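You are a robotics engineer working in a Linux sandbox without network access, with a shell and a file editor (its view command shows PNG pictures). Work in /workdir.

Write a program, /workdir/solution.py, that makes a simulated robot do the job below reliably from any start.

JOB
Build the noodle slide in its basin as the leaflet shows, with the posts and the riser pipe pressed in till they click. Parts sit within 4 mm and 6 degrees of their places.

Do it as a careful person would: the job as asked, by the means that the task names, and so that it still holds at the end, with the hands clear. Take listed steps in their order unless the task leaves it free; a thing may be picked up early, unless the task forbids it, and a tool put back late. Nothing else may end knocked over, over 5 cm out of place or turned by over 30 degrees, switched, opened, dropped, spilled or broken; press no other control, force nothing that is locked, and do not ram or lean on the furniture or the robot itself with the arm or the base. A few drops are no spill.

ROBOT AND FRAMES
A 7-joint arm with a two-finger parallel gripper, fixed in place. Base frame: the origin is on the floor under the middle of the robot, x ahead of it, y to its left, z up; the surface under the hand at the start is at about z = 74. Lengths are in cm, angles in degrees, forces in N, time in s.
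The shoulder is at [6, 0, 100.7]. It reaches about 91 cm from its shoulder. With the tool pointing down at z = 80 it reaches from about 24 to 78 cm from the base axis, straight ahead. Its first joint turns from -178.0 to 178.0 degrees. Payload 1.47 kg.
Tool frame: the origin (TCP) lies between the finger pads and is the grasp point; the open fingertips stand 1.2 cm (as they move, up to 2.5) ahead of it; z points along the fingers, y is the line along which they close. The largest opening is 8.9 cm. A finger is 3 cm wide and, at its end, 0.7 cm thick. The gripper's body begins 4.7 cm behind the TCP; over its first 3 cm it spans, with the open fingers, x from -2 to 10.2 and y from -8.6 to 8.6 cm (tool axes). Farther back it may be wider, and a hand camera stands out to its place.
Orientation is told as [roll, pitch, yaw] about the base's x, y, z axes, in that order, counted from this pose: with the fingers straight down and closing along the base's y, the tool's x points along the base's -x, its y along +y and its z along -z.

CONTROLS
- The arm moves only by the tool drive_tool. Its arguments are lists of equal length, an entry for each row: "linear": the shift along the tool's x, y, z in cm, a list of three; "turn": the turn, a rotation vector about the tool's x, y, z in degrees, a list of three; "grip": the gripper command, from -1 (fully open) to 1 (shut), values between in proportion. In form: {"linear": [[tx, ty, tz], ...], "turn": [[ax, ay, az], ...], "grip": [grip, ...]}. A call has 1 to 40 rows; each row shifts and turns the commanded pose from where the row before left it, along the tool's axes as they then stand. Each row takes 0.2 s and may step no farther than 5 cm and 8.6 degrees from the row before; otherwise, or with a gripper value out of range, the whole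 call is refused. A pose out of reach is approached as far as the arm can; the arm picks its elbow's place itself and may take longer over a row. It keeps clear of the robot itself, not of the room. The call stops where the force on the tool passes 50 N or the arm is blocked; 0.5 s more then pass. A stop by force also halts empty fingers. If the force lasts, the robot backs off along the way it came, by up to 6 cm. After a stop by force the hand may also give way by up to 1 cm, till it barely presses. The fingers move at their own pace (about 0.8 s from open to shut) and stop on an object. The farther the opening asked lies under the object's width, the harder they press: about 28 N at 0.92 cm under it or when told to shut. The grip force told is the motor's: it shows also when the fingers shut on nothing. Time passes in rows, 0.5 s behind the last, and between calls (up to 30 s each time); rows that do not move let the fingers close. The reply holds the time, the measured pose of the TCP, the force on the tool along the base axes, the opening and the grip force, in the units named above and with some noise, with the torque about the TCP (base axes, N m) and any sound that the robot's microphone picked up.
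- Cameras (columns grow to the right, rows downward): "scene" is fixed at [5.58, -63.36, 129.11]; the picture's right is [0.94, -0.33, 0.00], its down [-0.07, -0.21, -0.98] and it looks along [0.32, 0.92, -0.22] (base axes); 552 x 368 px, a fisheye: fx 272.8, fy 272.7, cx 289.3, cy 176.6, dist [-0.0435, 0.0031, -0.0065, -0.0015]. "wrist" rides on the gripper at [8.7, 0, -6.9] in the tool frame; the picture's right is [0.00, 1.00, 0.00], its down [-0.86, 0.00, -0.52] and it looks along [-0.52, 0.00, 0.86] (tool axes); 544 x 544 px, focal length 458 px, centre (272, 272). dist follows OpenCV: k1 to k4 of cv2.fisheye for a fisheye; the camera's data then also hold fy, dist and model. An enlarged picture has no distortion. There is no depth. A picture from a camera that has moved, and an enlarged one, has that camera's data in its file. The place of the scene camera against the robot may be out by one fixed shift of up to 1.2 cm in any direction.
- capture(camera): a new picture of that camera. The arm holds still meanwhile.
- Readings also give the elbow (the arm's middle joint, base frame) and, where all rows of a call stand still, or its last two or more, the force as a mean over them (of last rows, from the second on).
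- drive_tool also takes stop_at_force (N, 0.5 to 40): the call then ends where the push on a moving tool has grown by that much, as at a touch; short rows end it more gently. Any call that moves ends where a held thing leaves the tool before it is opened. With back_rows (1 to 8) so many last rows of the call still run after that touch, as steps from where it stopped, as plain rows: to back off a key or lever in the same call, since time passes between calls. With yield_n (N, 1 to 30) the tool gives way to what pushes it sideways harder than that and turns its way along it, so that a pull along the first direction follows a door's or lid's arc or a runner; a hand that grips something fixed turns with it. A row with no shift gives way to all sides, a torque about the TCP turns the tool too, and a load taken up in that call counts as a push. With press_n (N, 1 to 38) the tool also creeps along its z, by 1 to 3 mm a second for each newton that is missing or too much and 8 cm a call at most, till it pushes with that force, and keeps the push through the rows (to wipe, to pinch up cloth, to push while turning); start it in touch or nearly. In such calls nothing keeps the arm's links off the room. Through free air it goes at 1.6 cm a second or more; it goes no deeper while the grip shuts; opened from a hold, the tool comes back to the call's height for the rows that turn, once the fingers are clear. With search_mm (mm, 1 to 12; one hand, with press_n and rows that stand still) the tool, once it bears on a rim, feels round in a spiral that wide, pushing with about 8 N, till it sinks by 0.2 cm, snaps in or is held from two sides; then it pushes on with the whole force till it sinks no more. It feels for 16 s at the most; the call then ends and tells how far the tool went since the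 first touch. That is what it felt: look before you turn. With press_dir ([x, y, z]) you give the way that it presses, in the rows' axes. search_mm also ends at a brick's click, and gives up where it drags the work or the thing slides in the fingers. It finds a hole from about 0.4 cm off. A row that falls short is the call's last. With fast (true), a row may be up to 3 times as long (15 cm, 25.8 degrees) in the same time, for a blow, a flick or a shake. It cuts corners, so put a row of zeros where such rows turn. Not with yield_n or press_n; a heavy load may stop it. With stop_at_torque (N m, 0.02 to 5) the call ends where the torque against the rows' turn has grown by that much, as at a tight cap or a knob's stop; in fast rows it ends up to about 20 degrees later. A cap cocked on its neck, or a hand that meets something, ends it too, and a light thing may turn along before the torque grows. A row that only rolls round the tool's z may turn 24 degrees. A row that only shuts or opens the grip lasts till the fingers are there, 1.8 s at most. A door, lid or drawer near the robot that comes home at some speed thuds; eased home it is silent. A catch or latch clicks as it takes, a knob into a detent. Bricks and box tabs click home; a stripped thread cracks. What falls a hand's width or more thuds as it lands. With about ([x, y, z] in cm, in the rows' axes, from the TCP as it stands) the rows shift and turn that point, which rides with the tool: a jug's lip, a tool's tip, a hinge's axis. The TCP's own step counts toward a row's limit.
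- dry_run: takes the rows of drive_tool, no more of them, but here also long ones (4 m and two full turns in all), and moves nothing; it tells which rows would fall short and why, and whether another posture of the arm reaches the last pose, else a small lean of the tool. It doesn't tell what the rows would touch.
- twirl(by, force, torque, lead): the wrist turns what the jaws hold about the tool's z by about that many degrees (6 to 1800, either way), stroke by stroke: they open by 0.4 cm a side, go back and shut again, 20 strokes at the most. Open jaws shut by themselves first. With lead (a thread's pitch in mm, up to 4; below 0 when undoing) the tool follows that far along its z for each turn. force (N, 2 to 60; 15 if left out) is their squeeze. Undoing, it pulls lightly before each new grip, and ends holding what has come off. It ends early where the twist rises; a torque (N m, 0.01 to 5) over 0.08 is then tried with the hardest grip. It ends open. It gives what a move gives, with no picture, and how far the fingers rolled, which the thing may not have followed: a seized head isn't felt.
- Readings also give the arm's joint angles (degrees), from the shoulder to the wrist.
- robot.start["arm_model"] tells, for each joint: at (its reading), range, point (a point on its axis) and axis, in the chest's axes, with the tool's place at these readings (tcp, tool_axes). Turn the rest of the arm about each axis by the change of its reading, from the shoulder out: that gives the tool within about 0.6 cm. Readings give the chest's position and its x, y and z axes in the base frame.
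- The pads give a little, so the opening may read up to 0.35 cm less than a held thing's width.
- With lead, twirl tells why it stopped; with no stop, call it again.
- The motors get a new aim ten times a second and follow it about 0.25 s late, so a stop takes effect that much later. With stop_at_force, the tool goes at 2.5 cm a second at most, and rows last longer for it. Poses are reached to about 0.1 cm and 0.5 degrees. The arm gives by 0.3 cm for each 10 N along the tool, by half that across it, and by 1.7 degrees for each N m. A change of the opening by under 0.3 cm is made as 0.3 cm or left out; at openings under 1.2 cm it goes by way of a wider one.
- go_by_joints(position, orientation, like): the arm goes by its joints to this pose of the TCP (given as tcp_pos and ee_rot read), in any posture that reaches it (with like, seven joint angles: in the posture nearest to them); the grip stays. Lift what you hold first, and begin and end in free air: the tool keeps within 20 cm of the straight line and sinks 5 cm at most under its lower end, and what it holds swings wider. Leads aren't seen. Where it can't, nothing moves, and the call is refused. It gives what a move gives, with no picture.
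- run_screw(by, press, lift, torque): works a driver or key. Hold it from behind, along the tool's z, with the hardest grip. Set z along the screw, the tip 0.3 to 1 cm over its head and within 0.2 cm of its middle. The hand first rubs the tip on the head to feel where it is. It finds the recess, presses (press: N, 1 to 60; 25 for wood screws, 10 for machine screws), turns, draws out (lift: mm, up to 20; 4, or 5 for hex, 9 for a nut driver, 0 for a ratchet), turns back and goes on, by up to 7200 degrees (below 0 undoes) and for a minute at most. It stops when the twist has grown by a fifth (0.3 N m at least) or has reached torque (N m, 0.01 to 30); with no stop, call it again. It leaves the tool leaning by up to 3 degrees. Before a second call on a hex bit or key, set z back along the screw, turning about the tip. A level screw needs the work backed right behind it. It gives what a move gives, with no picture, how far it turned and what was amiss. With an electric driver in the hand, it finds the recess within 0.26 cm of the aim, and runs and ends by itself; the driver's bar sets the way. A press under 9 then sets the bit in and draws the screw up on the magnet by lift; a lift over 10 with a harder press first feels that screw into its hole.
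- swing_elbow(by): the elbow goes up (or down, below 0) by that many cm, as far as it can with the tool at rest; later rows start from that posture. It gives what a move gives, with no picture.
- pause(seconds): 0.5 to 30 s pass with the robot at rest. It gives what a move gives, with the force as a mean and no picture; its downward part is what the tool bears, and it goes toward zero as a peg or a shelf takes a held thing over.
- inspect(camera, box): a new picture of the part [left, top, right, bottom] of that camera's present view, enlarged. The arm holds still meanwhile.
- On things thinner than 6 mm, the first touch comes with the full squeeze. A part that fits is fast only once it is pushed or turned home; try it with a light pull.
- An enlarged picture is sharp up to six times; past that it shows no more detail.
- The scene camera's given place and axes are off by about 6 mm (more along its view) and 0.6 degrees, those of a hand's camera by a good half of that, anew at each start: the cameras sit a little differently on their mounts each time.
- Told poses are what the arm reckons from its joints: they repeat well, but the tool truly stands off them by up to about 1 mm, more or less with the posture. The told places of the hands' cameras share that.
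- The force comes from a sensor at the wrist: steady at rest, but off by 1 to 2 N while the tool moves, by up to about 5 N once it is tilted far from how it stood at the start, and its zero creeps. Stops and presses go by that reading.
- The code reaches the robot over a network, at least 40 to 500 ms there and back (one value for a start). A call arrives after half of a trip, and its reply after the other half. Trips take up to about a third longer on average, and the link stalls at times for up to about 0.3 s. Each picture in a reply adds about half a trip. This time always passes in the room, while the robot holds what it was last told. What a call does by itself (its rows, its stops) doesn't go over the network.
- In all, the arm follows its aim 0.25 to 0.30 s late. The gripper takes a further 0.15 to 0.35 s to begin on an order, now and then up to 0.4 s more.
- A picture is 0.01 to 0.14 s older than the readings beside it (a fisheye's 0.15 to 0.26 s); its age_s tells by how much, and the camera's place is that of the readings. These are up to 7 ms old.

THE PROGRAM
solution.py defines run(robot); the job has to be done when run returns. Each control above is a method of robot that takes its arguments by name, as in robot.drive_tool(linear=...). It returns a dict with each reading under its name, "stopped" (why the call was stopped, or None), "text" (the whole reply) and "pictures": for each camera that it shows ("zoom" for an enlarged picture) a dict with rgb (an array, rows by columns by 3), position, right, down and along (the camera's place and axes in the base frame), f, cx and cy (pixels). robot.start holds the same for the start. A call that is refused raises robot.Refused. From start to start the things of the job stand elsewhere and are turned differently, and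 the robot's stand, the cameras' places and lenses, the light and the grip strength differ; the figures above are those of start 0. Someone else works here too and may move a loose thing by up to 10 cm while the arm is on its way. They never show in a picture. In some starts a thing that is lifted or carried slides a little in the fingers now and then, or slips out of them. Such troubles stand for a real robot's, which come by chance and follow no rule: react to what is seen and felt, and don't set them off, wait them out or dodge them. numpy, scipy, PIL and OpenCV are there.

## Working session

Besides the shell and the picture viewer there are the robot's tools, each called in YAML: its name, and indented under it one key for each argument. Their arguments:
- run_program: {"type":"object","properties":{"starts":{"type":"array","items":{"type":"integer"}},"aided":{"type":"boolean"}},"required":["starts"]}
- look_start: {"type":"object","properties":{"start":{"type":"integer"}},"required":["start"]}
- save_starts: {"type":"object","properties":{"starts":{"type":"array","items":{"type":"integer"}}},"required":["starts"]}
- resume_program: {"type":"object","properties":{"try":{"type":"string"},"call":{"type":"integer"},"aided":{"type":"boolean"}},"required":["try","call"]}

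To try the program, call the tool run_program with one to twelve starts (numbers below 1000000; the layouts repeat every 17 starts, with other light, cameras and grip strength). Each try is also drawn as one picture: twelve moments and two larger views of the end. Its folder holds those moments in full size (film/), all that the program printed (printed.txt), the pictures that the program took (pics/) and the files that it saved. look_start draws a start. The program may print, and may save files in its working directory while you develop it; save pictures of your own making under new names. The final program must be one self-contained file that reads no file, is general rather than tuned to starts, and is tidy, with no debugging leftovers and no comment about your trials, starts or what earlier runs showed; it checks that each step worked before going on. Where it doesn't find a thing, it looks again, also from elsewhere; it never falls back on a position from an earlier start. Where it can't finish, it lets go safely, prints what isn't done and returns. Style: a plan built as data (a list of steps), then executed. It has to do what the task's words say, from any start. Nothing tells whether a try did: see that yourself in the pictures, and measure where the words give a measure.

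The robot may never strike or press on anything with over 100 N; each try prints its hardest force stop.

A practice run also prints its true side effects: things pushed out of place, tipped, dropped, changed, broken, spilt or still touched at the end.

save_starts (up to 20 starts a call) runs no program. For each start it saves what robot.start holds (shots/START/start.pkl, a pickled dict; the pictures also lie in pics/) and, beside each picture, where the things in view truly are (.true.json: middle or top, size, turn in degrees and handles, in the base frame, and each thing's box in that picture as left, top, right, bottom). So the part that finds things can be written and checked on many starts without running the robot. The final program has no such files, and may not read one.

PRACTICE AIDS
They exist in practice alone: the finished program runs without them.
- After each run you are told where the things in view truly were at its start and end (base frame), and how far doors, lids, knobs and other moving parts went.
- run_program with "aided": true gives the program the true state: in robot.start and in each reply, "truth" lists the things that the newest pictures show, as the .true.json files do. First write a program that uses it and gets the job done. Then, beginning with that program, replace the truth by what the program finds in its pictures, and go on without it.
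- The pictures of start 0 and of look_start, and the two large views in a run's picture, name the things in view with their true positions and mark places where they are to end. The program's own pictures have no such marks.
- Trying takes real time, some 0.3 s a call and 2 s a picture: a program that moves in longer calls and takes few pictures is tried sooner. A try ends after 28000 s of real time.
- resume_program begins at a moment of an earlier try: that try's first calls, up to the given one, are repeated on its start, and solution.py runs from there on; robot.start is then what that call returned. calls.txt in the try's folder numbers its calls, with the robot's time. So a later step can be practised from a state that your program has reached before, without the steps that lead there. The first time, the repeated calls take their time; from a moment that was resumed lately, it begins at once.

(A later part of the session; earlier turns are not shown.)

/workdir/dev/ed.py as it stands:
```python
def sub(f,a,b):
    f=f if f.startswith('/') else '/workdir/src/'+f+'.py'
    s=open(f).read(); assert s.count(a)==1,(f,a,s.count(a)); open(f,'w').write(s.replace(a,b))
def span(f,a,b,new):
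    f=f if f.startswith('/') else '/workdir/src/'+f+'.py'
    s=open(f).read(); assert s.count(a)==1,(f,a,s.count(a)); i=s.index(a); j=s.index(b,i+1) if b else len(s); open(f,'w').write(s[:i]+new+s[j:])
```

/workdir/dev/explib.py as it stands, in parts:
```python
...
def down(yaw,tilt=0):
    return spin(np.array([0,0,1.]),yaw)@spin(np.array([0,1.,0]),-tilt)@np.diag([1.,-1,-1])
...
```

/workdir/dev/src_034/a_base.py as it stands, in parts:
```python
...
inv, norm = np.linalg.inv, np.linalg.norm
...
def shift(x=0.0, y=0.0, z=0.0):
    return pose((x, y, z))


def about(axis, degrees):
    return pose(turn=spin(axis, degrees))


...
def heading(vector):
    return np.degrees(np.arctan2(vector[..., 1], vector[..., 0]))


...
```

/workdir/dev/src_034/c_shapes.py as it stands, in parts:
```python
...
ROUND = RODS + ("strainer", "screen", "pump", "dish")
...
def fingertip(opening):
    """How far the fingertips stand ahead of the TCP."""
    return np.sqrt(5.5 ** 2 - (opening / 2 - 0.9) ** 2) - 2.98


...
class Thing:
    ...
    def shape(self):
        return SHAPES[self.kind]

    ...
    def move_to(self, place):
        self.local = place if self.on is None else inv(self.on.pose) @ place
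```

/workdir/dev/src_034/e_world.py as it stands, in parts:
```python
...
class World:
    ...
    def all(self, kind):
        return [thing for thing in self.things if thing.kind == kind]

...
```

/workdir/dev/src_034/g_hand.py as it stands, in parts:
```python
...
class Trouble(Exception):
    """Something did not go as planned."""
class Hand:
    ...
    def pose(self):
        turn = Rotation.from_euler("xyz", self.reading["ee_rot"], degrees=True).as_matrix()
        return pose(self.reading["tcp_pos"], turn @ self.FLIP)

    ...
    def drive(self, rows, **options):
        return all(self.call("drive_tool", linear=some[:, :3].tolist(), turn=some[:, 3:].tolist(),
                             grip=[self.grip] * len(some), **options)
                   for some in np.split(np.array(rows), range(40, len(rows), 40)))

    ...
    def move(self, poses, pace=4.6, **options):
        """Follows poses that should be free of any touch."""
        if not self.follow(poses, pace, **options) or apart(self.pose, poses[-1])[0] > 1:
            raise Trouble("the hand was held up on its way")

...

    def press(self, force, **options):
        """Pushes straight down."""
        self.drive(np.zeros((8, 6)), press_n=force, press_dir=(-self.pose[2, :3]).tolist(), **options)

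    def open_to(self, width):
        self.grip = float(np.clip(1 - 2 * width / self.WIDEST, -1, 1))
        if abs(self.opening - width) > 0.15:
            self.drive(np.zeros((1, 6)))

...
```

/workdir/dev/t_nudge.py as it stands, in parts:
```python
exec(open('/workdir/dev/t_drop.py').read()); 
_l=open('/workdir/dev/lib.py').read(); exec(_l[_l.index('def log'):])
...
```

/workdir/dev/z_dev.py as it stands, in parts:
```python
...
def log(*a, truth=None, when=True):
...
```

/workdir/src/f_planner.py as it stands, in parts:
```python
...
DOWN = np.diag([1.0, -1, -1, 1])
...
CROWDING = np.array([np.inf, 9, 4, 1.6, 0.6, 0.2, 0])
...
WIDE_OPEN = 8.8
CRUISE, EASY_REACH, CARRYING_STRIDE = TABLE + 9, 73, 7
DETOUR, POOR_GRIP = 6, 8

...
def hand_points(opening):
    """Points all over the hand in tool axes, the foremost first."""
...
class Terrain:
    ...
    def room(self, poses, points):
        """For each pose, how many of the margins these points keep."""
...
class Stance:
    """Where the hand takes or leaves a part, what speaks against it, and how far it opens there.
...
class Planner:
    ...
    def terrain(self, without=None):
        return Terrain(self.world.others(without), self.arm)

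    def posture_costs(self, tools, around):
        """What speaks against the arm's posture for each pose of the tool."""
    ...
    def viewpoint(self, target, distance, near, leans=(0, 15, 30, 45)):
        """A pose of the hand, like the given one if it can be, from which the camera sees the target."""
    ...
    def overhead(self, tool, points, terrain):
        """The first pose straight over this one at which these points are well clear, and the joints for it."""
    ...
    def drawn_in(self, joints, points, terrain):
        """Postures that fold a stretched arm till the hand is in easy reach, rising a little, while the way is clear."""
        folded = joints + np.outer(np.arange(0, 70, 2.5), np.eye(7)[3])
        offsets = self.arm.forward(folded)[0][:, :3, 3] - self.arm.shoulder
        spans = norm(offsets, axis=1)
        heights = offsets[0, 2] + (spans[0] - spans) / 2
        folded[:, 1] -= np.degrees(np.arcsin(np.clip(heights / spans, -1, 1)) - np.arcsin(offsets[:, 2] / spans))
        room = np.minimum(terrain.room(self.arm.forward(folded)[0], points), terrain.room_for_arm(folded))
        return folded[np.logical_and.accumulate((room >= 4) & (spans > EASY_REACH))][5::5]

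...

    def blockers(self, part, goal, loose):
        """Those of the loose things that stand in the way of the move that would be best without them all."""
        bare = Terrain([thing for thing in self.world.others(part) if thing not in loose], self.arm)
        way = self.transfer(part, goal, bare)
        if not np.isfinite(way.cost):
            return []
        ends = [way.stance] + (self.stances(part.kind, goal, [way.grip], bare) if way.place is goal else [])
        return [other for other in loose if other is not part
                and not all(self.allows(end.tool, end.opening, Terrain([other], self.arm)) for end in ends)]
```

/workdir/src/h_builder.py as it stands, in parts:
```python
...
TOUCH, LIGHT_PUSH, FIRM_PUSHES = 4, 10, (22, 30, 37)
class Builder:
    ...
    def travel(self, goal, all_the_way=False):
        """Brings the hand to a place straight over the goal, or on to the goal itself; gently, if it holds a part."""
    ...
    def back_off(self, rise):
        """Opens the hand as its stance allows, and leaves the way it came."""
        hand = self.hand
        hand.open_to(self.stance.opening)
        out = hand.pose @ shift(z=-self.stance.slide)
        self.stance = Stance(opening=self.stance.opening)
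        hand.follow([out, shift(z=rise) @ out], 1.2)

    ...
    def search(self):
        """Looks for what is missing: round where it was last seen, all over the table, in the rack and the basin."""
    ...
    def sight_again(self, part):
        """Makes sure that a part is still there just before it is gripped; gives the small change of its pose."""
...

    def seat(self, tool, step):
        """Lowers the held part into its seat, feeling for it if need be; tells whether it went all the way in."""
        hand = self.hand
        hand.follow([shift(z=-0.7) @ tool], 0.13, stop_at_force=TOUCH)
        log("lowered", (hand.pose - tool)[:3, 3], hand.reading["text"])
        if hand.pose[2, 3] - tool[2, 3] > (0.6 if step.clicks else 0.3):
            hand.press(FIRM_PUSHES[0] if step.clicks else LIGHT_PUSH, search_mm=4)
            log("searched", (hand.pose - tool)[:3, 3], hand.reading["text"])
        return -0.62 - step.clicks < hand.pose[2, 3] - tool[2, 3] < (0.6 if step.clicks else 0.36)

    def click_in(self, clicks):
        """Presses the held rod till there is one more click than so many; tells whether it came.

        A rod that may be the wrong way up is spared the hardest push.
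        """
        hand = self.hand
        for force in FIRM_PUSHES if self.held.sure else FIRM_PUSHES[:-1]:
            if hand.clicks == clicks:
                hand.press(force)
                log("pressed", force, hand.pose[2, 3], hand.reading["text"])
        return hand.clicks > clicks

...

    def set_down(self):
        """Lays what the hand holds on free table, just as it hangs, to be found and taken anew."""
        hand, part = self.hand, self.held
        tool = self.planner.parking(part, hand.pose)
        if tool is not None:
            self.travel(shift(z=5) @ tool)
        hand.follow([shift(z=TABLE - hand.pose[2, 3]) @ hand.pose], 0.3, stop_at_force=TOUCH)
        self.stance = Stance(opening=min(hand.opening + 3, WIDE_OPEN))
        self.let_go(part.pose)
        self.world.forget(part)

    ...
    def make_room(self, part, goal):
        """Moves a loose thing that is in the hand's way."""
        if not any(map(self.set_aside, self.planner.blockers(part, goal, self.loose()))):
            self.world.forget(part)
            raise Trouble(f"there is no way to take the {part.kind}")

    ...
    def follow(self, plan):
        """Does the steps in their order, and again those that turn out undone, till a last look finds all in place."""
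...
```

```bash
cd /workdir && cat dev/t_drop.py; cat dev/lib.py; cat build.sh; cat src/b_arm.py
```

```text
# t_drop.py seed count [kinds] : plans for parts dropped on the table near where they were
__name__='x'; exec(open('/workdir/dev/t_plan.py').read())
def build_to(W,b,k,rng):
    for s in PLAN[:k]:
        parts=[p for p in W.all(s.kind) if p.on is not b]; part=parts[rng.integers(len(parts))]; part.local,part.on=s.place,b
    parts=[p for p in W.all(PLAN[k].kind) if p.on is not b]; return parts[rng.integers(len(parts))]
def drop(W,part,rng,sd=5):
    tree=cKDTree(np.concatenate([o.cloud for o in W.others(part)])); ter=Terrain(W.others(part),arm,(0,))
    while True:
        turns=rest_turns(part.kind)[part.kind in RODS:]; k=rng.integers(len(turns))
        yaw=heading(part.pose[:3,0])+rng.normal()*15 if part.kind in CHUTES else rng.random()*360
        T=shift(*(part.middle[:2]+rng.normal(size=2)*sd),TABLE)@about(Z,yaw)@part.shape.resting(turns[k]); d=about(Z,rng.random()*360)[:3,0]*0.1
        for _ in range(100):
            c=apply(T,part.shape.cloud)
            if (ter.layers[0][ter.cells(c)]<np.maximum(c[:,2],TABLE+0.5)).all(): break
            T=pose(d)@T
        else: continue
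        if W.over_table(apply(T,part.shape.middle),2): return T
def scenario(seed,kinds=()):
    rng=np.random.default_rng(seed); i=rng.integers(17); W,P,b=world(i)
    k=rng.choice([k for k,s in enumerate(PLAN) if not kinds or s.kind in kinds]); part=build_to(W,b,k,rng)
    part.local=drop(W,part,rng); part.sure=part.kind not in ENDS_ALIKE
    return i,k,W,P,b,part,b.pose@PLAN[k].place
def trip(P,part,goal):
    out=[]
    for k in range(6):
        t0=time.time(); way=P.transfer(part,goal)
        if not np.isfinite(way.cost): return out+[f'FAIL {part.middle.round()} take {costs_of(P.takings(part,P.terrain(part))).min():.0f} blockers {[o.kind for o in P.blockers(part,goal,[t for t in P.world.things if t.on is None and t.kind not in FIXTURES])]}']
        st=P.stances(part.kind,way.place,[way.grip],P.terrain(part))[0]; flags=''
        v=next((v for v in (P.viewpoint(part.middle,22+1.1*part.shape.radius+f,way.stance.tool) for f in (0,6,14)) if v is not None),None)
        ter=P.terrain(); pts=hand_points(round(way.stance.opening,1))
        if v is None: flags+=' NOVIEW'
        elif P.route(P.overhead(v,pts,ter)[1],P.overhead(way.stance.tool@shift(z=-way.stance.slide),pts,ter)[1],pts,ter) is None: flags+=' NOROUTE1'
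        pts=np.r_[hand_points(way.grip.width),apply(inv(way.grip.tool),part.shape.cloud)]; ter=P.terrain(part)
        if P.route(P.overhead(shift(z=3.5)@way.stance.tool,pts,ter)[1],P.overhead(st.tool,pts,ter)[1],pts,ter) is None: flags+=' NOROUTE2'
        out.append(f'{way.cost:.0f} w{way.grip.width:.1f} take {way.stance.cost:.0f}/{lean(way.stance.tool):.0f}{"s" if way.stance.slide else ""} put {st.cost:.0f}/{lean(st.tool):.0f}{"s" if st.slide else ""}'+flags+(f' stage{angle(way.place[:3,2],Z):.0f}' if way.place is not goal else '')+f' {time.time()-t0:.0f}s')
        part.local=way.place
        if way.place is goal: return out
        part.sure=True
    return out+['LOOP']
if sys.argv[0].endswith('t_drop.py'):
  seeds=range(int(sys.argv[1]),int(sys.argv[1])+int(sys.argv[2])) if ',' not in sys.argv[1] else map(int,sys.argv[1].strip(',').split(','))
  for seed in seeds:
    i,k,W,P,b,part,goal=scenario(seed,[a.replace('_',' ') for a in sys.argv[3:]])
    print(seed,'w',i,part.kind,round(part.tilt),' > '.join(trip(P,part,goal)),flush=True)
import sys,pickle,glob,time
for f in 'a_base b_arm c_shapes d_vision e_world f_planner i_plan'.split(): exec(compile(open(f'/workdir/src/{f}.py').read(),f,'exec'))
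def log(*a,**k): pass
NAMES={'noodle basin':'basin','noodle strainer':'strainer','pump screen':'screen','water pump':'pump','relish dish':'dish','pump spout':'spout','riser pipe':'riser'}
def loadp(run,n,W=None):
    d=pickle.load(open(f'/workdir/runs/{run}/p{int(n):04d}.pkl','rb')); s=d['state']
    if W is None:
        W=World(); W.optics=Optics(s['mount'],s['white']); W.table=s['table']; W.wrist=Thing('hand',d['hand'])
        W.things=[Thing(k,l) for k,l,_ in s['things']]
        for t,(_,_,on) in zip(W.things,s['things']): t.on=W.wrist if on=='hand' else None if on is None else W.things[on]
        W.spread=s.get('spread') or (W.table[0]+(8,15),W.table[1]-(30,15))
    return W,View(d['pic'],d['hand'],d['width'],W.optics),d['truth'] or []
def pics(run): return sorted(int(f[-8:-4]) for f in glob.glob(f'/workdir/runs/{run}/p0*.pkl')+glob.glob(f'/workdir/runs/{run}/p1*.pkl'))
def true_of(t,T):
    c=[o for o in T if NAMES.get(o['name'],o['name'])==t.kind]
    return min(c,key=lambda o:norm(o['centre']-t.middle)) if c else None
def draw(V,things,out='/workdir/pics/a.png',cols=3,sz=544,col=False):
    ims=[]
    pal=np.array([(90,55,30),(0,200,0),(200,255,120),(60,100,255),(255,0,0),(255,200,0),(0,120,120),(255,255,255),(0,0,0)],'u1')
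    for v in V:
        im=pal[v.colours] if col else v.rgb.copy()
        for t in things:
            if v.may_show(t):
                _,u,_,_,c=v.outline(t,v.triangles([o for o in things if o is not t]))
                for a,cc in zip(u.round().astype(int),c): im[a[1]:a[1]+2,a[0]:a[0]+2]=(255,0,255) if cc else (0,255,255)
        ims.append(cv2.resize(im,(sz,sz),interpolation=cv2.INTER_AREA))
    while len(ims)>cols and len(ims)%cols: ims.append(ims[0]*0)
    cv2.imwrite(out,np.vstack([np.hstack(ims[i:i+cols]) for i in range(0,len(ims),cols)])[...,::-1])
#!/bin/bash
cd /workdir
if [ "$1" = final ]; then cat src/*.py | grep -vE '^\s*(log\(|dev_picture\(|for view in views: dev_picture)' > solution.py
else cat src/*.py dev/z_dev.py > solution.py; fi
[ -n "$2" ] && cat "$2" >> solution.py
python -c "exec(compile(open('/workdir/solution.py').read(),'s','exec'))"

# ---------------------------------------------------------------- the arm's kinematics

class Arm:
    """Kinematics from the robot's own arm model, for postures with the elbow up and the third joint at zero."""
    LOW = np.array([-150, -75, -1, 14, -115, -70, -158])
    HIGH = np.array([150, 105, 1, 175, 115, 160, 158])

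    def __init__(self, start):
        model, chest = start["arm_model"], np.array(start["chest position"])
        self.points, self.axes = np.array(model["point"]) + chest, np.array(model["axis"])
        self.axes /= norm(self.axes, axis=1)[:, None]
        self.tool = pose(model["tcp"] + chest, Rotation.from_matrix(np.transpose(model["tool_axes"])).as_matrix())
        self.tool, self.points, self.axes = (part[0] for part in self.forward(-np.array(model["at"])))
        self.shoulder = self.points[1]

    def forward(self, joints):
        """The tool's poses, and each joint's point and axis, for rows of joint angles."""
        joints = np.atleast_2d(joints)
        T, points, axes = np.tile(np.eye(4), (len(joints), 1, 1)), [], []
        for point, axis, turn in zip(self.points, self.axes, joints.T):
            points.append(T[:, :3, :3] @ point + T[:, :3, 3])
            axes.append(T[:, :3, :3] @ axis)
            T[:, :3, :3] = T[:, :3, :3] @ spin(axis, turn)
            T[:, :3, 3] = points[-1] - T[:, :3, :3] @ point
        return T @ self.tool, np.stack(points, 1), np.stack(axes, 1)

    def _with_last_joint(self, poses, q7):
        """The joints that bring the wrist where q7 puts it, how far they miss being square, and the reach left."""
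        moved = poses @ inv(self.tool)
        hand = moved[:, :3, :3] @ spin(self.axes[6], -q7)
        wrist = (moved[:, :3, :3] @ self.points[6] + moved[:, :3, 3]
                 + hand @ (self.points[5] - self.points[6]) - self.shoulder)
        upper, fore = (complex(v[2], v[0]) for v in (self.points[3] - self.shoulder, self.points[5] - self.points[3]))
        span = wrist[:, 2] + 1j * np.hypot(wrist[:, 0], wrist[:, 1])
        cosine = (abs(span) ** 2 + abs(upper) ** 2 - abs(fore) ** 2) / (2 * abs(span) * abs(upper))
        elbow = abs(upper) * np.exp(1j * (np.angle(span) - np.arccos(np.clip(cosine, -1, 1))))
        q1, q2 = heading(wrist), np.angle(elbow / upper, deg=True)
        q4 = (np.angle((span - elbow) / fore, deg=True) - q2 + 90) % 360 - 90
        rest = (spin(Z, q1) @ spin(Y, q2 + q4)).transpose(0, 2, 1) @ hand
        q5 = np.degrees(np.arctan2(-rest[:, 0, 1], rest[:, 1, 1]))
        q6 = np.degrees(np.arctan2(-rest[:, 2, 0], rest[:, 2, 2]))
        return np.c_[q1, q2, 0 * q1, q4, q5, q6, q7], rest[:, 2, 1], abs(upper) + abs(fore) - abs(span)

    def inverse(self, poses):
        """Joint angles for each pose; NaN where it is out of easy reach."""
        poses, grid = np.reshape(poses, (-1, 4, 4)), np.linspace(-180, 180, 31)
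        miss = self._with_last_joint(np.repeat(poses, len(grid), 0), np.tile(grid, len(poses)))[1]
        miss = miss.reshape(len(poses), len(grid))
        which, at = np.nonzero(miss[:, :-1] * miss[:, 1:] <= 0)
        low, high, at_low = grid[at], grid[at + 1], miss[which, at]
        for _ in range(10):
            joints, miss, slack = self._with_last_joint(poses[which], (low + high) / 2)
            beyond = miss * at_low > 0
            low, high = np.where(beyond, joints[:, 6], low), np.where(beyond, high, joints[:, 6])
        wrist_bent = abs(joints[:, 5]) > 10
        good = np.flatnonzero((slack > 0.8) & wrist_bent & (joints > self.LOW).all(1) & (joints < self.HIGH).all(1))
        good = good[np.argsort(-abs(joints[good, 4]))]
        found = np.full((len(poses), 7), np.nan)
        found[which[good]] = joints[good]
        return found

    def spine(self, joints):
        """For each posture, the middles of balls that fill the forearm, its bow to one side, and the wrist."""
        _, points, axes = self.forward(joints)
        wrist, along, across = points[:, 5], axes[:, 4], axes[:, 5]
        return np.stack([wrist - back * along for back in (15, 20, 25, 30)]
                        + [wrist - back * along - 4 * across for back in (0, 4, 8, 12)]
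                        + [wrist + 1.5 * across, (wrist + points[:, 6] - 9.7 * axes[:, 6]) / 2], 1)
```

```bash
cd /workdir && PYTHONPATH=dev python - <<'EOF'
from ed import *
sub('f_planner.py','''        """Postures that fold a stretched arm till the hand is in easy reach, rising a little, while the way is clear."""''',
'''        """Postures that fold a stretched arm, rising a little, while the way is clear and the hand is far out."""''')
sub('f_planner.py','DETOUR, POOR_GRIP = 6, 8','DETOUR, POOR_GRIP, CRAMPED = 6, 8, 9')
sub('f_planner.py','''    def blockers(self, part, goal, loose):''','''    def rolling(self, part):
        """A pose of the shut fingers on a lying round part, and a stroke that rolls it into more room; or None.

        The part rolls half as far as the fingers go, so it comes to their rear edge.
        """
        if part.kind not in ROUND or abs(part.tilt - 90) > 8:
            return None
        around, length, tools, strokes = self.terrain(part), part.shape.high[2] * part.pose[:3, 2], [], []
        crest = part.middle + Z * part.shape.high[0]
        for side, along, rear, turn, lean in product((-90, 90), (0, -0.2, 0.2), (0.55, 1, 1.5, 2), (0, 180),
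                                                     (0, -20, 20, -35, 35)):
            ahead = pose(crest + along * length) @ about(Z, heading(length) + side)
            tools.append(ahead @ shift(1.5 - rear) @ about(X, lean) @ about(Z, turn) @ DOWN @ shift(z=-fingertip(0)))
            strokes.append((2 * rear + 0.5) * ahead[:3, 0])
        tools, lifted = np.array(tools), shift(z=0.3) @ part.pose
        ends = np.array([pose(stroke) @ tool for stroke, tool in zip(strokes, tools)])
        rolled = around.room(np.array([pose(stroke / 2) @ lifted for stroke in strokes]), part.shape.cloud)
        rolled *= rolled > around.room(lifted[None], part.shape.cloud)
        costs = 3 * CROWDING[rolled] + sum(self.posture_costs(poses, around) / 2 for poses in (tools, ends))
        costs += CROWDING[np.minimum(*(around.room(poses, hand_points(0)) for poses in (tools, ends)))] / 2
        return (tools[costs.argmin()], strokes[costs.argmin()]) if np.isfinite(costs).any() else None

    def blockers(self, part, goal, loose):''')
sub('h_builder.py','''    def set_down(self):''','''    def roll(self, part, tool, stroke):
        """Rolls a lying part along under the shut fingertips."""
        hand, self.stance = self.hand, Stance()
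        hand.open_to(0)
        self.travel(tool)
        self.planner.failed.append(tool)
        hand.move([shift(z=5) @ tool], 1, stop_at_force=TOUCH + 1)
        tool = self.sight_again(part) @ tool
        hand.move([shift(z=5) @ tool, shift(z=0.9) @ tool], 0.4, stop_at_force=TOUCH)
        if hand.follow([shift(z=-0.6) @ tool], 0.1, stop_at_force=TOUCH - 1):
            raise Trouble(f"the {part.kind} is not felt")
        log("touched", (hand.pose - tool)[:3, 3], hand.reading["text"])
        self.planner.failed.pop()
        hand.press(TOUCH + 1, stroke)
        log("rolled", (hand.pose - tool)[:3, 3], hand.reading["text"])
        part.move_to(pose(stroke / 2) @ part.pose)
        self.back_off(8)
        hand.open_to(WIDE_OPEN)

    def set_down(self):''')
sub('h_builder.py','''        if not np.isfinite(way.cost):
            return self.make_room(part, goal)
''','''        if way.stance.cost > CRAMPED and (rolling := self.planner.rolling(part)):
            return self.roll(part, *rolling)
        if not np.isfinite(way.cost):
            return self.make_room(part, goal)
''')
sub('g_hand.py','''    def press(self, force, **options):
        """Pushes straight down."""
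        self.drive(np.zeros((8, 6)), press_n=force, press_dir=(-self.pose[2, :3]).tolist(), **options)
''','''    def press(self, force, stroke=(0, 0, 0), **options):
        """Pushes straight down, while going sideways by the stroke."""
        turn, count = self.pose[:3, :3], 8 + int(4 * norm(stroke))
        rows = np.tile(np.r_[stroke @ turn / count, 0, 0, 0], (count, 1))
        self.drive(rows, press_n=force, press_dir=(-turn[2]).tolist(), **options)
''')
EOF
cat dev/t_plan.py | head -40; awk -F'[# ]' '$2>=325 && $2<=360' runs/037_start47/log.txt | cut -c1-300; sed -n 655,668p runs/037_start47/calls.txt | cut -c1-160
```

```text
import sys,time,pickle
for f in 'a_base b_arm c_shapes d_vision e_world f_planner i_plan'.split(): exec(compile(open(f'/workdir/src/{f}.py').read(),f,'exec'))
arm=Arm(pickle.load(open('/workdir/shots/0/start.pkl','rb')))
CAM=pose([8.68,0,-6.93],np.array([[0,1,0],[-0.8558,0,-0.5173],[-0.5173,0,0.8558]]).T)
def lean(T): return angle(-T[:3,2],Z)
def world(i):
    W=World(); th,W.table=pickle.load(open(f'/workdir/dev/world{i}.pkl','rb')); W.things=[Thing(k,p,sure=k!='short post') for k,p in th]; W.note_spread(); return W,Planner(arm,W,CAM),W.one('basin')
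def chain(P,part,goal):
    out=[]
    for k in range(5):
        t0=time.time(); way=P.transfer(part,goal)
        if not np.isfinite(way.cost): out.append(f'FAIL {part.middle.round()}'); break
        st=P.stances(part.kind,way.place,[way.grip],P.terrain(part))[0]
        pts=np.r_[hand_points(way.grip.width),apply(inv(way.grip.tool),part.shape.cloud)]
        ter=P.terrain(part); r=P.route(P.overhead(way.stance.tool,pts,ter)[1],P.overhead(st.tool,pts,ter)[1],pts,ter)
        v=P.viewpoint(part.middle,24,way.stance.tool)
        out.append(f'{way.cost:.0f} w{way.grip.width:.1f} g{way.grip.cost:.0f} take {way.stance.cost:.0f}/{lean(way.stance.tool):.0f}{"s" if way.stance.slide else ""} put {st.cost:.0f}/{lean(st.tool):.0f}{"s" if st.slide else ""}'+(' NOROUTE' if r is None else '')+(' NOVIEW' if v is None else '')+(f' STAGE{angle(way.place[:3,2],Z):.0f}' if way.place is not goal else '')+f' {time.time()-t0:.1f}s')
        part.local=way.place; part.sure=True
        if way.place is goal: break
    return ' > '.join(out)
if __name__=='__main__':
  for i in sys.argv[2:]:
    W,P,b=world(i); print(i)
    for s in PLAN:
        goal=b.pose@s.place; parts=[p for p in W.all(s.kind) if p.on is not b]
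        if not parts: continue
        part=parts[0]; start=part.pose; mid=part.middle
        if sys.argv[1]=='tip':
            if len(parts)==1:
              for tilt,turn in list(enumerate(rest_turns(s.kind)))[1:]:
                spot=P.free_spots(part,P.terrain(part))[1]
                part.local=shift(*spot,TABLE)@about(Z,np.random.rand()*360)@part.shape.resting(turn); part.sure=s.kind not in ENDS_ALIKE
                print('  ',s.kind,tilt,chain(P,part,goal))
            if s.kind=='short post':
                part.local=goal; part.local=part.end_for_end; part.sure=True; print('   flip',chain(P,part,goal))
        else:
            o=chain(P,part,goal)
            if sys.argv[1]=='all' or any(c in o for c in('FAIL','NO','STAGE')) or float(o.split()[0])>9: print('  ',s.kind,o)
        part.local,part.on=s.place,b
#331 520s basin (0.02 0.02 0) [s0.3 c0.97 e0.72 k1.00] TRUE-EST (-0.06 -0.06 0.02) tilt 0 dyaw -0.6
#331 520s held (-0.07 0.04 0.07 -0.32 -0.06 0) [s1.0 c0.96 e0.90 k1.00] TRUE-EST (0 -0.04 0.05) tilt 180
#333 524s basin (0.01 0 -0.03) [s0.2 c0.99 e0.69 k1.00] TRUE-EST (-0.07 -0.05 0.02) tilt 0 dyaw -0.5
#333 524s held (-0.04 0 0.05 0.11 0.08 -0.03) [s1.0 c0.93 e0.83 k0.98] TRUE-EST (-0.04 0.03 0.06) tilt 179
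#337 530s lowered (0.02 0.03 2.04) F: [0.0, 0.1, 0.1] | w: 1.95 | stopped in row 12: touch
#338 534s searched (0.01 -0.03 -0.09) F: [-1.0, 0.1, 1.9] | mean force: [-2.32, -0.62, 8.28] | w: 1.95 | the tool went since the first touch: [-0.02, -0.05, -2.14] | stopped in row 8: it sank and bears again, or is held from two sides; the commanded pose is now the measured one
#339 536s pressed 22 80.32 F: [-8.5, -4.0, 22.4] | mean force: [-7.81, -3.63, 20.35] | w: 1.95
#340 538s pressed 30 79.77 F: [0.3, 0.2, 0.8] | mean force: [-7.57, -3.83, 24.96] | w: 1.95 | stops so far: 1, the hardest at 50 N | stopped in row 8: the force on the tool passed its limit at 50 N (the readings are from after the stop); the commanded pose is now the measured one
#342 541s TROUBLE the short post does not click F: [-0.5, 0.0, 0.2] | w: 4.37 | stops so far: 1, the hardest at 50 N
#350 554s update short post (0.01 0.01 -0.01) [s0.7 c0.97 e0.83 k0.99] TRUE-EST (0.01 -0.02 0.06) tilt 180
#350 554s STEP short post 23.82 2.00 30 stage 90
#353 587s update short post (0 -0.06 0) [s0.7 c0.95 e0.85 k0.96] TRUE-EST (0.01 0.05 0.06) tilt 180
#355 593s gripped short post 2.00 F: [0.6, -0.4, 1.7] | mean force: [0.55, -0.39, 1.83] | w: 1.99 | stops so far: 1, the hardest at 50 N
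655 1091.7 s pause
656 1092.9 s drive_tool
657 1094.5 s drive_tool
658 1096.9 s go_by_joints
659 1097.7 s drive_tool
660 1097.8 s capture
661 1100.2 s go_by_joints
662 1101.1 s drive_tool
663 1101.2 s capture
664 1103.6 s go_by_joints
665 1104.4 s drive_tool
666 1104.5 s capture
667 1114.4 s go_by_joints
668 1116.5 s go_by_jointsTraceback (most recent call last):
  File "<stdin>", line 2, in <module>
  File "/workdir/dev/ed.py", line 3, in sub
    s=open(f).read(); assert s.count(a)==1,(f,a,s.count(a)); open(f,'w').write(s.replace(a,b))
      ~~~~^^^
FileNotFoundError: [Errno 2] No such file or directory: '/workdir/src/f_planner.py.py'
```

```bash
cd /workdir && grep -h "pressed" runs/03[5-7]*/log.txt | awk '{f=$4; s=($0 ~ /heard/)?"click":"none"; c[f" "s]++} END{for(k in c) print k, c[k]}'; grep -h "searched (" runs/03[5-7]*/log.txt | awk '{s=($0 ~ /heard/)?"click":"none"; c[s]++} END{for(k in c) print "search",k, c[k]}'; grep -h "pressed" runs/0[12]*/log.txt | awk '{f=$4; s=($0 ~ /heard/)?"click":"none"; c[f" "s]++} END{for(k in c) print "old",k, c[k]}'
```

```text
22 none 10
22 click 66
30 none 10
37 click 1
search none 58
search click 16
old 22 none 24
old 87.95 click 1
old 95.00 click 1
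old 79.34 none 1
old 84.66 click 1
old 80.80 click 1
old 79.54 none 1
old 79.56 none 3
old 79.76 none 2
old 22 click 118
old 79.53 click 1
old 80.11 none 1
old 85.35 click 1
old 89.19 click 1
old 85.23 click 1
old 79.73 click 1
old 88.19 click 1
old 84.45 click 1
old 87.84 click 1
old 79.53 none 2
old 87.94 click 1
old 94.80 click 1
old 88.17 click 1
old 79.55 none 4
old 79.75 none 3
old (-0.06 click 1
old 96.48 click 1
old 88.43 click 1
old 83.67 click 1
old 88.31 click 1
old 88.63 click 1
old (-0.04 none 1
old 96.30 click 1
old 80.40 click 1
old 87.97 click 1
old 88.18 click 1
old 84.02 click 1
old 96.52 click 1
old 79.74 none 1
old 96.40 click 1
old 88.20 click 1
old 88.88 click 1
old 95.40 click 1
old 79.38 none 2
old 85.37 click 1
old 79.87 click 1
old (-0.34 none 1
old 30 none 23
old 83.70 click 1
old 79.81 click 1
old 79.51 none 1
old 83.92 click 1
old 96.43 click 1
old 79.91 click 1
old 89.25 click 1
old 96.53 click 1
old 84.13 click 2
old (-0.08 click 1
old 79.37 none 1
old 79.78 click 1
old 79.56 click 1
old 79.61 none 1
old 79.72 none 2
old 88.81 click 1
old 87.65 click 2
old 79.50 none 3
old 88.91 click 2
old (-0.1 none 1
old (-0.19 none 1
old (-0.08 none 1
old 37 none 23
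old 79.69 click 1
old 83.38 click 1
old 80.09 click 1
old 84.40 click 1
old 83.21 none 1
old 79.69 none 1
old 30 click 1
old 96.77 click 1
old 94.98 click 1
old 89.05 click 1
old 89.17 click 1
old 96.45 click 1
old 79.60 none 2
old 79.83 click 2
old 88.82 click 1
old 88.60 click 2
old (0.46 click 1
old 88.05 click 1
old 95.87 click 1
old 88.03 click 1
old 79.35 none 1
old 79.66 none 1
old 79.57 none 1
old 84.41 click 1
old 79.77 none 2
old 88.73 click 1
old 84.08 click 1
old 79.50 click 1
old 89.16 click 1
old 96.46 click 1
old (0.08 none 1
old (-0.06 none 1
```

```bash
cd /workdir && cat dev/ed.py; PYTHONPATH=dev python - <<'EOF'
from ed import *
sub('f_planner','''        """Postures that fold a stretched arm till the hand is in easy reach, rising a little, while the way is clear."""''',
'''        """Postures that fold a stretched arm, rising a little, while the way is clear and the hand is far out."""''')
sub('f_planner','DETOUR, POOR_GRIP = 6, 8','DETOUR, POOR_GRIP, CRAMPED = 6, 8, 9')
sub('f_planner','''    def blockers(self, part, goal, loose):''','''    def rolling(self, part):
        """A pose of the shut fingers on a lying round part, and a stroke that rolls it into more room; or None.

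        The part rolls half as far as the fingers go, so it comes to their rear edge.
        """
        if part.kind not in ROUND or abs(part.tilt - 90) > 8:
            return None
        around, length, tools, strokes = self.terrain(part), part.shape.high[2] * part.pose[:3, 2], [], []
        crest = part.middle + Z * part.shape.high[0]
        for side, along, rear, turn, lean in product((-90, 90), (0, -0.2, 0.2), (0.55, 1, 1.5, 2), (0, 180),
                                                     (0, -20, 20, -35, 35)):
            ahead = pose(crest + along * length) @ about(Z, heading(length) + side)
            tools.append(ahead @ shift(1.5 - rear) @ about(X, lean) @ about(Z, turn) @ DOWN @ shift(z=-fingertip(0)))
            strokes.append((2 * rear + 0.5) * ahead[:3, 0])
        tools, lifted = np.array(tools), shift(z=0.3) @ part.pose
        ends = np.array([pose(stroke) @ tool for stroke, tool in zip(strokes, tools)])
        rolled = around.room(np.array([pose(stroke / 2) @ lifted for stroke in strokes]), part.shape.cloud)
        rolled *= rolled > around.room(lifted[None], part.shape.cloud)
        costs = 3 * CROWDING[rolled] + sum(self.posture_costs(poses, around) / 2 for poses in (tools, ends))
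        costs += CROWDING[np.minimum(*(around.room(poses, hand_points(0)) for poses in (tools, ends)))] / 2
        return (tools[costs.argmin()], strokes[costs.argmin()]) if np.isfinite(costs).any() else None

    def blockers(self, part, goal, loose):''')
sub('h_builder','''    def set_down(self):''','''    def roll(self, part, tool, stroke):
        """Rolls a lying part along under the shut fingertips."""
        hand, self.stance = self.hand, Stance()
        hand.open_to(0)
        self.travel(tool)
        self.planner.failed.append(tool)
        hand.move([shift(z=5) @ tool], 1, stop_at_force=TOUCH + 1)
        tool = self.sight_again(part) @ tool
        hand.move([shift(z=5) @ tool, shift(z=0.9) @ tool], 0.4, stop_at_force=TOUCH)
        if hand.follow([shift(z=-0.6) @ tool], 0.1, stop_at_force=TOUCH - 1):
            raise Trouble(f"the {part.kind} is not felt")
        log("touched", (hand.pose - tool)[:3, 3], hand.reading["text"])
        self.planner.failed.pop()
        hand.press(TOUCH + 1, stroke)
        log("rolled", (hand.pose - tool)[:3, 3], hand.reading["text"])
        part.move_to(pose(stroke / 2) @ part.pose)
        self.back_off(8)
        hand.open_to(WIDE_OPEN)

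    def set_down(self):''')
sub('h_builder','''        if not np.isfinite(way.cost):
            return self.make_room(part, goal)
''','''        if way.stance.cost > CRAMPED and (rolling := self.planner.rolling(part)):
            return self.roll(part, *rolling)
        if not np.isfinite(way.cost):
            return self.make_room(part, goal)
''')
sub('g_hand','''    def press(self, force, **options):
        """Pushes straight down."""
        self.drive(np.zeros((8, 6)), press_n=force, press_dir=(-self.pose[2, :3]).tolist(), **options)
''','''    def press(self, force, stroke=(0, 0, 0), **options):
        """Pushes straight down, while going sideways by the stroke."""
        turn, count = self.pose[:3, :3], 8 + int(4 * norm(stroke))
        rows = np.tile(np.r_[stroke @ turn / count, 0, 0, 0], (count, 1))
        self.drive(rows, press_n=force, press_dir=(-turn[2]).tolist(), **options)
''')
EOF
grep -B8 -A3 -E "pressed (37|30) .*heard" runs/0[1-3]*/log.txt | cut -c1-280
```

```text
def sub(f,a,b):
    f=f if f.startswith('/') else '/workdir/src/'+f+'.py'
    s=open(f).read(); assert s.count(a)==1,(f,a,s.count(a)); open(f,'w').write(s.replace(a,b))
def span(f,a,b,new):
    f=f if f.startswith('/') else '/workdir/src/'+f+'.py'
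    s=open(f).read(); assert s.count(a)==1,(f,a,s.count(a)); i=s.index(a); j=s.index(b,i+1) if b else len(s); open(f,'w').write(s[:i]+new+s[j:])
runs/023_start7/log.txt-#186 306s update medium post (0.01 0 0) [s1.0 c0.94 e0.84 k0.99] TRUE-EST (-0.09 0.09 -0.05) tilt 0
runs/023_start7/log.txt-#190 312s gripped medium post 2.00 F: [0.5, 0.2, 0.5] | mean force: [0.53, 0.27, 0.49] | w: 1.99
runs/023_start7/log.txt-#196 321s basin (-0.1 0.06 0.05) [s0.4 c0.99 e0.82 k1.00] TRUE-EST (-0.01 0.01 0.02) tilt 0 dyaw -0.1
runs/023_start7/log.txt-#196 321s held (-0.06 0.04 0.08 0.59 -0.09 0.31) [s1.0 c0.99 e0.84 k0.98] TRUE-EST (-0.01 0.04 0.05) tilt 1
runs/023_start7/log.txt-#198 324s basin (0.05 0 0.03) [s0.3 c0.98 e0.75 k1.00] TRUE-EST (-0.02 0.06 0.02) tilt 0 dyaw -0.1
runs/023_start7/log.txt-#198 324s held (-0.01 0.03 -0.05 -0.06 0.11 -0.08) [s1.0 c1.00 e0.83 k0.99] TRUE-EST (0 0.04 0.07) tilt 0
runs/023_start7/log.txt-#200 332s lowered (-0.01 0.01 0.18) F: [0.6, 0.5, 1.3] | w: 1.99 | stopped in row 28: touch
runs/023_start7/log.txt-#201 335s pressed 22 85.46 F: [-5.4, -1.0, 20.4] | mean force: [-5.41, -0.9, 18.08] | w: 1.99
runs/023_start7/log.txt:#202 337s pressed 30 84.74 F: [-7.1, -1.3, 27.1] | mean force: [-7.9, -1.39, 25.85] | w: 1.99 | heard: snap
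runs/023_start7/log.txt-#209 347s update medium post (0.01 0.07 0) [s0.9 c1.00 e0.85 k0.87] TRUE-EST (-0.01 -0.01 -0.05) tilt 0
runs/023_start7/log.txt-#209 347s STEP medium post 1.62 2.00 15 goal
runs/023_start7/log.txt-#212 352s update medium post (0 -0.01 0) [s0.9 c0.99 e0.79 k0.87] TRUE-EST (-0.01 0 -0.05) tilt 0
--
runs/033_start39/log.txt-#461 857s basin (0.03 0.1 0) [s0.3 c1.00 e0.82 k1.00] TRUE-EST (-0.02 0.04 0.03) tilt 0 dyaw 0.2
runs/033_start39/log.txt-#461 857s held (-0.08 0.09 0.11 -0.09 -0.33 -0.1) [s1.0 c1.00 e0.83 k0.91] TRUE-EST (-0.06 0.03 0.15) tilt 0
runs/033_start39/log.txt-#463 862s basin (-0.01 0 0.07) [s0.2 c1.00 e0.73 k1.00] TRUE-EST (-0.02 0.03 0.03) tilt 0 dyaw 0.1
runs/033_start39/log.txt-#463 862s held (0.01 -0.02 -0.04 -0.01 0.14 0.01) [s1.0 c1.00 e0.79 k1.00] TRUE-EST (-0.04 0.1 0.13) tilt 0
runs/033_start39/log.txt-#467 868s lowered (0.09 -0.02 2.04) F: [0.8, 0.9, -0.9] | w: 2.01 | stopped in row 12: touch
runs/033_start39/log.txt-#468 887s searched (0.07 -0.03 0.04) F: [-6.5, -0.5, 8.1] | mean force: [0.28, -0.31, 6.86] | w: 2.01 | the tool went since the first touch: [-0.08, -0.04, -0.09]
runs/033_start39/log.txt-#469 889s pressed 22 85.41 F: [-13.0, 0.1, 21.3] | mean force: [-12.27, -0.11, 19.9] | w: 2.01
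runs/033_start39/log.txt-#470 891s pressed 30 84.20 F: [-7.4, -1.6, 24.1] | mean force: [-8.9, -1.34, 23.0] | w: 2.01
runs/033_start39/log.txt:#471 894s pressed 37 81.20 F: [1.5, -3.3, 19.8] | mean force: [-2.35, -2.67, 22.63] | w: 1.95 | heard: snap
runs/033_start39/log.txt-#478 903s update medium post (0.01 0.07 0) [s0.9 c1.00 e0.82 k0.78] TRUE-EST (0.01 0.03 -0.05) tilt 0
runs/033_start39/log.txt-#478 903s STEP medium post 1.88 2.00 15 goal
runs/033_start39/log.txt-#481 908s update medium post (0.03 0.06 0) [s0.9 c1.00 e0.79 k0.74] TRUE-EST (-0.01 -0.03 -0.05) tilt 0
--
runs/033_start39/log.txt-#491 922s basin (0.03 -0.19 -0.48) [s0.3 c0.96 e0.78 k1.00] TRUE-EST (0.07 0.04 0.03) tilt 0 dyaw -0.4
runs/033_start39/log.txt-#491 922s held (-0.1 -0.02 0.09 -0.31 -0.26 0.17) [s1.0 c0.94 e0.82 k0.95] TRUE-EST (0.04 0.03 0.1) tilt 0
runs/033_start39/log.txt-#493 926s basin (-0.02 0 0.14) [s0.3 c1.00 e0.74 k1.00] TRUE-EST (0.07 0.02 0.03) tilt 0 dyaw -0.5
runs/033_start39/log.txt-#493 926s held (0.01 0 0.01 -0.05 0.12 0.05) [s1.0 c0.96 e0.82 k0.96] TRUE-EST (-0.01 0.05 0.13) tilt 0
runs/033_start39/log.txt-#497 933s lowered (-0.02 -0.02 2.01) F: [0.9, 0.1, -0.7] | w: 2.01 | stopped in row 12: touch
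runs/033_start39/log.txt-#498 951s searched (0.07 0.01 0.01) F: [-7.9, -4.6, 7.6] | mean force: [0.85, -0.85, 6.63] | w: 2.01 | the tool went since the first touch: [0.11, -0.02, -0.1]
runs/033_start39/log.txt-#499 954s pressed 22 84.58 F: [-12.6, -3.6, 21.4] | mean force: [-12.57, -3.94, 20.19] | w: 2.01
runs/033_start39/log.txt-#500 956s pressed 30 83.45 F: [-6.3, -5.0, 22.8] | mean force: [-8.53, -4.52, 22.53] | w: 2.01
runs/033_start39/log.txt:#501 958s pressed 37 80.61 F: [-0.6, -7.1, 21.3] | mean force: [-2.55, -6.53, 21.86] | w: 2.01 | heard: snap
runs/033_start39/log.txt-#509 969s update riser (-0.1 -0.09 0) [s0.9 c1.00 e0.89 k0.57]
runs/033_start39/log.txt-#509 969s STEP riser 1.15 1.60 0 goal
runs/033_start39/log.txt-#513 977s update riser (0.03 0.01 0) [s1.0 c1.00 e0.89 k0.26]
--
runs/037_start4/log.txt-#410 680s basin (-0.03 -0.04 0.02) [s0.3 c0.99 e0.75 k0.99] TRUE-EST (0.03 0.14 0.02) tilt 0 dyaw -0.4
runs/037_start4/log.txt-#410 680s held (-0.06 0.03 0.1 -0.32 0.13 0.01) [s1.0 c0.97 e0.85 k0.98] TRUE-EST (-0.01 0.18 0.1) tilt 0
runs/037_start4/log.txt-#412 684s basin (0.03 0.03 0.05) [s0.3 c0.98 e0.70 k1.00] TRUE-EST (0 0.16 0.02) tilt 0 dyaw -0.4
runs/037_start4/log.txt-#412 684s held (0.04 0.03 -0.08 -0.12 -0.19 -0.15) [s1.0 c0.98 e0.83 k0.95] TRUE-EST (-0.03 0.12 0.04) tilt 0
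runs/037_start4/log.txt-#416 690s lowered (0 -0.04 2.12) F: [-0.6, -0.1, 0.4] | w: 1.95 | stopped in row 12: touch
runs/037_start4/log.txt-#417 709s searched (0.12 0.15 0.13) F: [-6.3, -4.1, 9.2] | mean force: [-0.5, -0.32, 7.48] | w: 2.01 | the tool went since the first touch: [0.09, 0.15, -0.06]
runs/037_start4/log.txt-#418 711s pressed 22 84.80 F: [-10.9, -5.8, 21.0] | mean force: [-10.75, -5.59, 20.46] | w: 2.01
runs/037_start4/log.txt-#419 714s pressed 30 84.71 F: [-15.1, -7.2, 29.1] | mean force: [-14.85, -7.02, 28.72] | w: 2.01
runs/037_start4/log.txt:#420 716s pressed 37 82.99 F: [-5.5, -3.3, 25.8] | mean force: [-9.33, -4.83, 27.45] | w: 2.01 | heard: snap
runs/037_start4/log.txt-#423 720s basin (-0.05 -0.06 -0.19) [s0.3 c0.98 e0.67 k1.00] TRUE-EST (-0.03 0.13 0.02) tilt 0 dyaw -0.2
runs/037_start4/log.txt-#427 727s update riser (-0.04 -0.05 0) [s1.0 c1.00 e0.91 k0.30]
runs/037_start4/log.txt-#427 727s STEP riser 1.23 1.60 0 goal
```

```bash
cd /workdir && cat > dev/presses.py <<'EOF'
import re,glob,sys
rows=[]
for f in sorted(glob.glob('/workdir/runs/%s*/log.txt'%sys.argv[1])):
    kind=None;cur=None
    for l in open(f):
        m=re.match(r'#(\d+) (\d+)s (\w+) (.*)',l)
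        if not m: continue
        n,t,w,r=m.groups()
        if w=='STEP': kind=' '.join(r.split()[:2]) if r.split()[1] in('post','chute') else r.split()[0]
        if w=='lowered':
            cur=[f.split('/')[3],n,kind,re.search(r'\((.*?)\)',r).group(1).split()[2],int(t),[]]; rows.append(cur)
        if w=='searched' and r.startswith('(') and cur:
            g=re.search(r'first touch: \[(.*?)\]',r)
            cur[5].append('S%s/%s/%ds%s'%(re.search(r'\((.*?)\)',r).group(1).split()[2],g.group(1).split()[2] if g else '-',int(t)-cur[4],'!' if 'heard' in r else ''))
        if w=='pressed' and cur:
            cur[5].append('P%s@%s%s'%(r.split()[0],r.split()[1],'!' if 'heard' in r else ''))
for r in rows:
    if any(x.startswith('S') for x in r[5]) or len(r[5])>1: print(*r[:4],*r[5])
print(len(rows))
EOF
python dev/presses.py '03[3-7]'
```

```text
033_start35 237 short post 2.13 S0.04/-2.09/3s P22@80.48 P30@80.40
033_start35 299 short post 2.04 S-0.05/-2.11/4s!
033_start35 405 short post 1.39 S0.02/0.01/7s P22@80.42 P30@80.27
033_start35 468 short post 2.13 S-0.05/-2.14/4s!
033_start35 638 long chute 1.48 S0.21/-1.14/3s
033_start38 306 medium post 1.99 S-0.01/-0.09/19s P22@84.64!
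033_start38 332 medium post 2.01 S0.03/-0.07/18s P22@84.60!
033_start38 416 tall post 2.14 S-0.03/-0.12/18s P22@89.05!
033_start38 448 long chute 0.88 S-0.17/-0.18/17s
033_start38 505 long chute 0.82 S-0.03/-0.86/3s
033_start39 255 short post 2.08 S-0.06/-2.15/4s P22@79.83 P30@79.63
033_start39 319 short post 2.06 S-0.06/-2.11/4s!
033_start39 381 short post 2.09 S-0.21/-2.28/4s P22@80.30 P30@79.53
033_start39 443 short post 2.04 S-0.12/-2.14/3s!
033_start39 467 medium post 2.04 S0.04/-0.09/19s P22@85.41 P30@84.20 P37@81.20!
033_start39 497 medium post 2.01 S0.01/-0.1/18s P22@84.58 P30@83.45 P37@80.61!
033_start39 529 riser 1.41 S-0.03/-0.08/18s P22@96.41!
033_start39 607 long chute 0.9 S-0.03/-0.86/2s
036_start13 111 screen 0.82 S0.01/-0.71/3s
036_start13 317 short post 2.01 S-0.08/-2.08/3s P22@80.34 P30@79.76
036_start13 401 short post 2.13 S-0.1/-2.2/4s!
036_start13 486 short post 2.13 S-0.14/-2.23/6s!
036_start13 511 medium post 2.1 S-0.08/-2.17/4s!
036_start13 539 medium post 2.06 S-0.03/-2.1/3s!
036_start13 635 tall post 2.01 S-0.03/-0.14/19s P22@89.03!
036_start13 672 long chute 0.82 S-0.06/-0.03/17s
036_start13 830 long chute 0.75 S0.02/0.01/8s
036_start16 312 short post 2.04 S0.02/0.01/8s P22@80.40 P30@79.96
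036_start16 523 medium post 2.09 S0.09/-0.03/18s P22@84.85!
036_start16 701 short chute 0.92 S0.03/-0.87/3s
036_start28 300 short post 2.11 S-0.13/-2.2/3s P22@79.84 P30@79.71
036_start28 481 medium post 2.09 S0.01/-2.1/4s!
036_start28 616 long chute 0.81 S-0.02/0.01/18s
036_start28 639 long chute 0.99 S0.03/-0.94/4s
036_start28 680 short chute 1.19 S-0.02/-1.18/4s
036_start4 318 short post 2.03 S0.01/-0.11/9s!
036_start4 352 short post 2.03 S-0.01/-0.08/19s P22@79.94!
036_start4 388 medium post 2.07 S0.08/-0.06/19s P22@84.53!
036_start4 419 medium post 2.07 S0.01/-2.08/5s!
036_start4 563 long chute 0.91 S-0.02/-0.06/18s
036_start4 587 long chute 1.27 S0.05/-1.22/9s
036_start4 611 long chute 1.24 S0.09/-1.14/6s
036_start4 636 long chute 1.16 S0.03/-1.13/6s
036_start4 660 long chute 1.24 S0.09/-1.15/6s
036_start4 684 long chute 1.23 S0.06/-1.16/6s
036_start4 709 long chute 1.18 S0.03/-1.14/6s
036_start4 733 long chute 1.24 S0/-1.21/8s
036_start4 757 long chute 1.2 S0.02/-1.18/6s
036_start4 781 long chute 1.23 S0.05/-1.15/6s
036_start4 805 long chute 1.2 S0.01/-1.2/5s
036_start4 829 long chute 1.26 S0.06/-1.2/8s
036_start4 851 long chute 1.19 S0.03/-1.17/7s
036_start4 875 long chute 1.24 S0.07/-1.15/6s
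036_start45 391 short post 2.09 S0.03/-0.1/18s P22@79.94!
036_start45 456 medium post 1.97 S-0.04/-0.12/18s P22@84.56!
036_start45 702 long chute 0.79 S-0.08/-0.05/18s
036_start45 726 long chute 1.16 S0.01/-1.16/5s
036_start45 767 short chute 1.21 S-0.08/-1.28/10s
036_start7 272 short post 2.04 S0.01/0.0/19s P22@79.80 P30@79.69
036_start7 457 short post 2.18 S0.01/-2.16/5s P22@79.68 P30@79.66
036_start7 728 long chute 1.73 S0.19/-1.18/4s
036_start7 803 long chute 1.57 S0.22/-0.87/3s
037_start4 354 short post 2.12 S-0.06/-2.18/3s!
037_start4 416 medium post 2.12 S0.13/-0.06/19s P22@84.80 P30@84.71 P37@82.99!
037_start4 457 riser 1.41 S-0.01/-0.06/18s P22@96.41!
037_start4 565 long chute 0.89 S-0.13/-0.15/18s
037_start47 337 short post 2.04 S-0.09/-2.14/4s P22@80.32 P30@79.77
037_start47 418 short post 2.18 S-0.1/-2.25/4s!
037_start48 343 short post 2.08 S-0.1/-2.18/5s!
037_start48 377 medium post 1.98 S0.02/-0.07/18s P22@84.64!
037_start48 409 medium post 2.04 S-0.04/-2.05/4s!
037_start48 478 tall post 2.02 S-0.01/-0.11/19s P22@88.96!
037_start48 601 long chute 1.62 S0.26/-0.21/11s
037_start48 637 spout 1.29 S-0.18/-0.01/18s
037_start49 305 short post 2.15 S0.02/-2.03/3s P22@79.87 P30@79.86
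037_start49 404 short post 0.07 P22@80.68 P30@80.49
037_start49 529 short post 2.13 S0.26/0.04/18s P22@79.87!
037_start49 601 short post 2.15 S0/-2.14/3s!
037_start49 802 long chute 0.47 S0.32/-0.12/6s
037_start49 871 short chute 1.47 S0.22/-1.13/3s
037_start50 282 short post 2.06 S-0.05/-0.07/19s P22@79.93 P30@79.90
037_start50 364 short post 2.04 S0.08/-0.02/19s P22@79.97!
037_start50 443 short post 2.1 S-0.06/-2.13/4s!
037_start50 476 medium post 2.05 S0/-2.08/4s!
037_start50 539 riser 1.42 S-0.02/-0.06/18s P22@96.48!
037_start50 575 tall post 0.71 S0.6/-0.09/17s
037_start50 650 long chute 1.54 S0.12/-1.2/3s
037_start50 693 short chute 0.92 S0/-0.88/3s
037_start51 278 short post 2.03 S-0.04/-2.09/4s!
037_start51 379 medium post 2.05 S-0.08/-2.11/3s!
037_start51 506 long chute 0.94 S-0.01/-0.86/3s
037_start51 543 short chute 0.89 S-0.03/-0.89/3s
037_start51 609 spout 1.45 S-0.14/-0.01/19s
277
```

```bash
cd /workdir && PYTHONPATH=dev python - <<'EOF'
from ed import *
span('h_builder','''    def seat(self, tool, step):''','''    def click_in(''','''    def seat(self, tool, step):
        """Lowers the held part into its seat, feeling for it if need be; tells whether it went all the way in."""
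        hand = self.hand
        hand.follow([shift(z=-0.7) @ tool], 0.13, stop_at_force=TOUCH)
        log("lowered", (hand.pose - tool)[:3, 3], hand.reading["text"])
        for force, search in (2 * TOUCH, {}), (FIRM_PUSHES[0] if step.clicks else LIGHT_PUSH, {"search_mm": 4}):
            if hand.pose[2, 3] - tool[2, 3] > (0.6 if step.clicks else 0.3):
                hand.press(force, **search)
                log("searched", (hand.pose - tool)[:3, 3], hand.reading["text"])
        return -0.62 - step.clicks < hand.pose[2, 3] - tool[2, 3] < (0.6 if step.clicks else 0.36)

''')
sub('/workdir/dev/t_drop.py','''        if not np.isfinite(way.cost): return out''','''        if way.stance.cost>CRAMPED and (r:=P.rolling(part)):
            ter=P.terrain(); pts=hand_points(0); v=P.viewpoint(part.middle,22+1.1*part.shape.radius,r[0])
            out.append(f'ROLL({way.stance.cost:.0f}) {norm(r[1]):.1f}/{lean(r[0]):.0f} {time.time()-t0:.0f}s'+(' NOEND' if not np.isfinite(P.overhead(r[0],pts,ter)[1]).all() else '')); part.local=pose(r[1]/2)@part.pose; continue
        if not np.isfinite(way.cost): return out''')
sub('/workdir/dev/t_drop.py','for k in range(6):','for k in range(8):')
EOF
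nproc; for s in 1000 1040 1080 1120; do (OMP_NUM_THREADS=1 timeout 500 python dev/t_drop.py $s 40 short_post medium_post tall_post riser screen pump > /tmp/drop_$s.txt 2>&1 &) ; done; sleep 200; cat /tmp/drop_1*.txt | grep -c .;  cat /tmp/drop_1*.txt | grep -E "ROLL|FAIL|LOOP|NO|Error" | cut -c1-220
```

```text
2
72
1000 w 3 medium post 90 FAIL [ 62. -19.  75.] take inf blockers []
1130 w 9 short post 90 ROLL(inf) 2.5/35 5s > 25 w2.0 take 6/15 put 0/0 stage90 41s > 9 w2.0 take 3/60 put 2/30 4s
```

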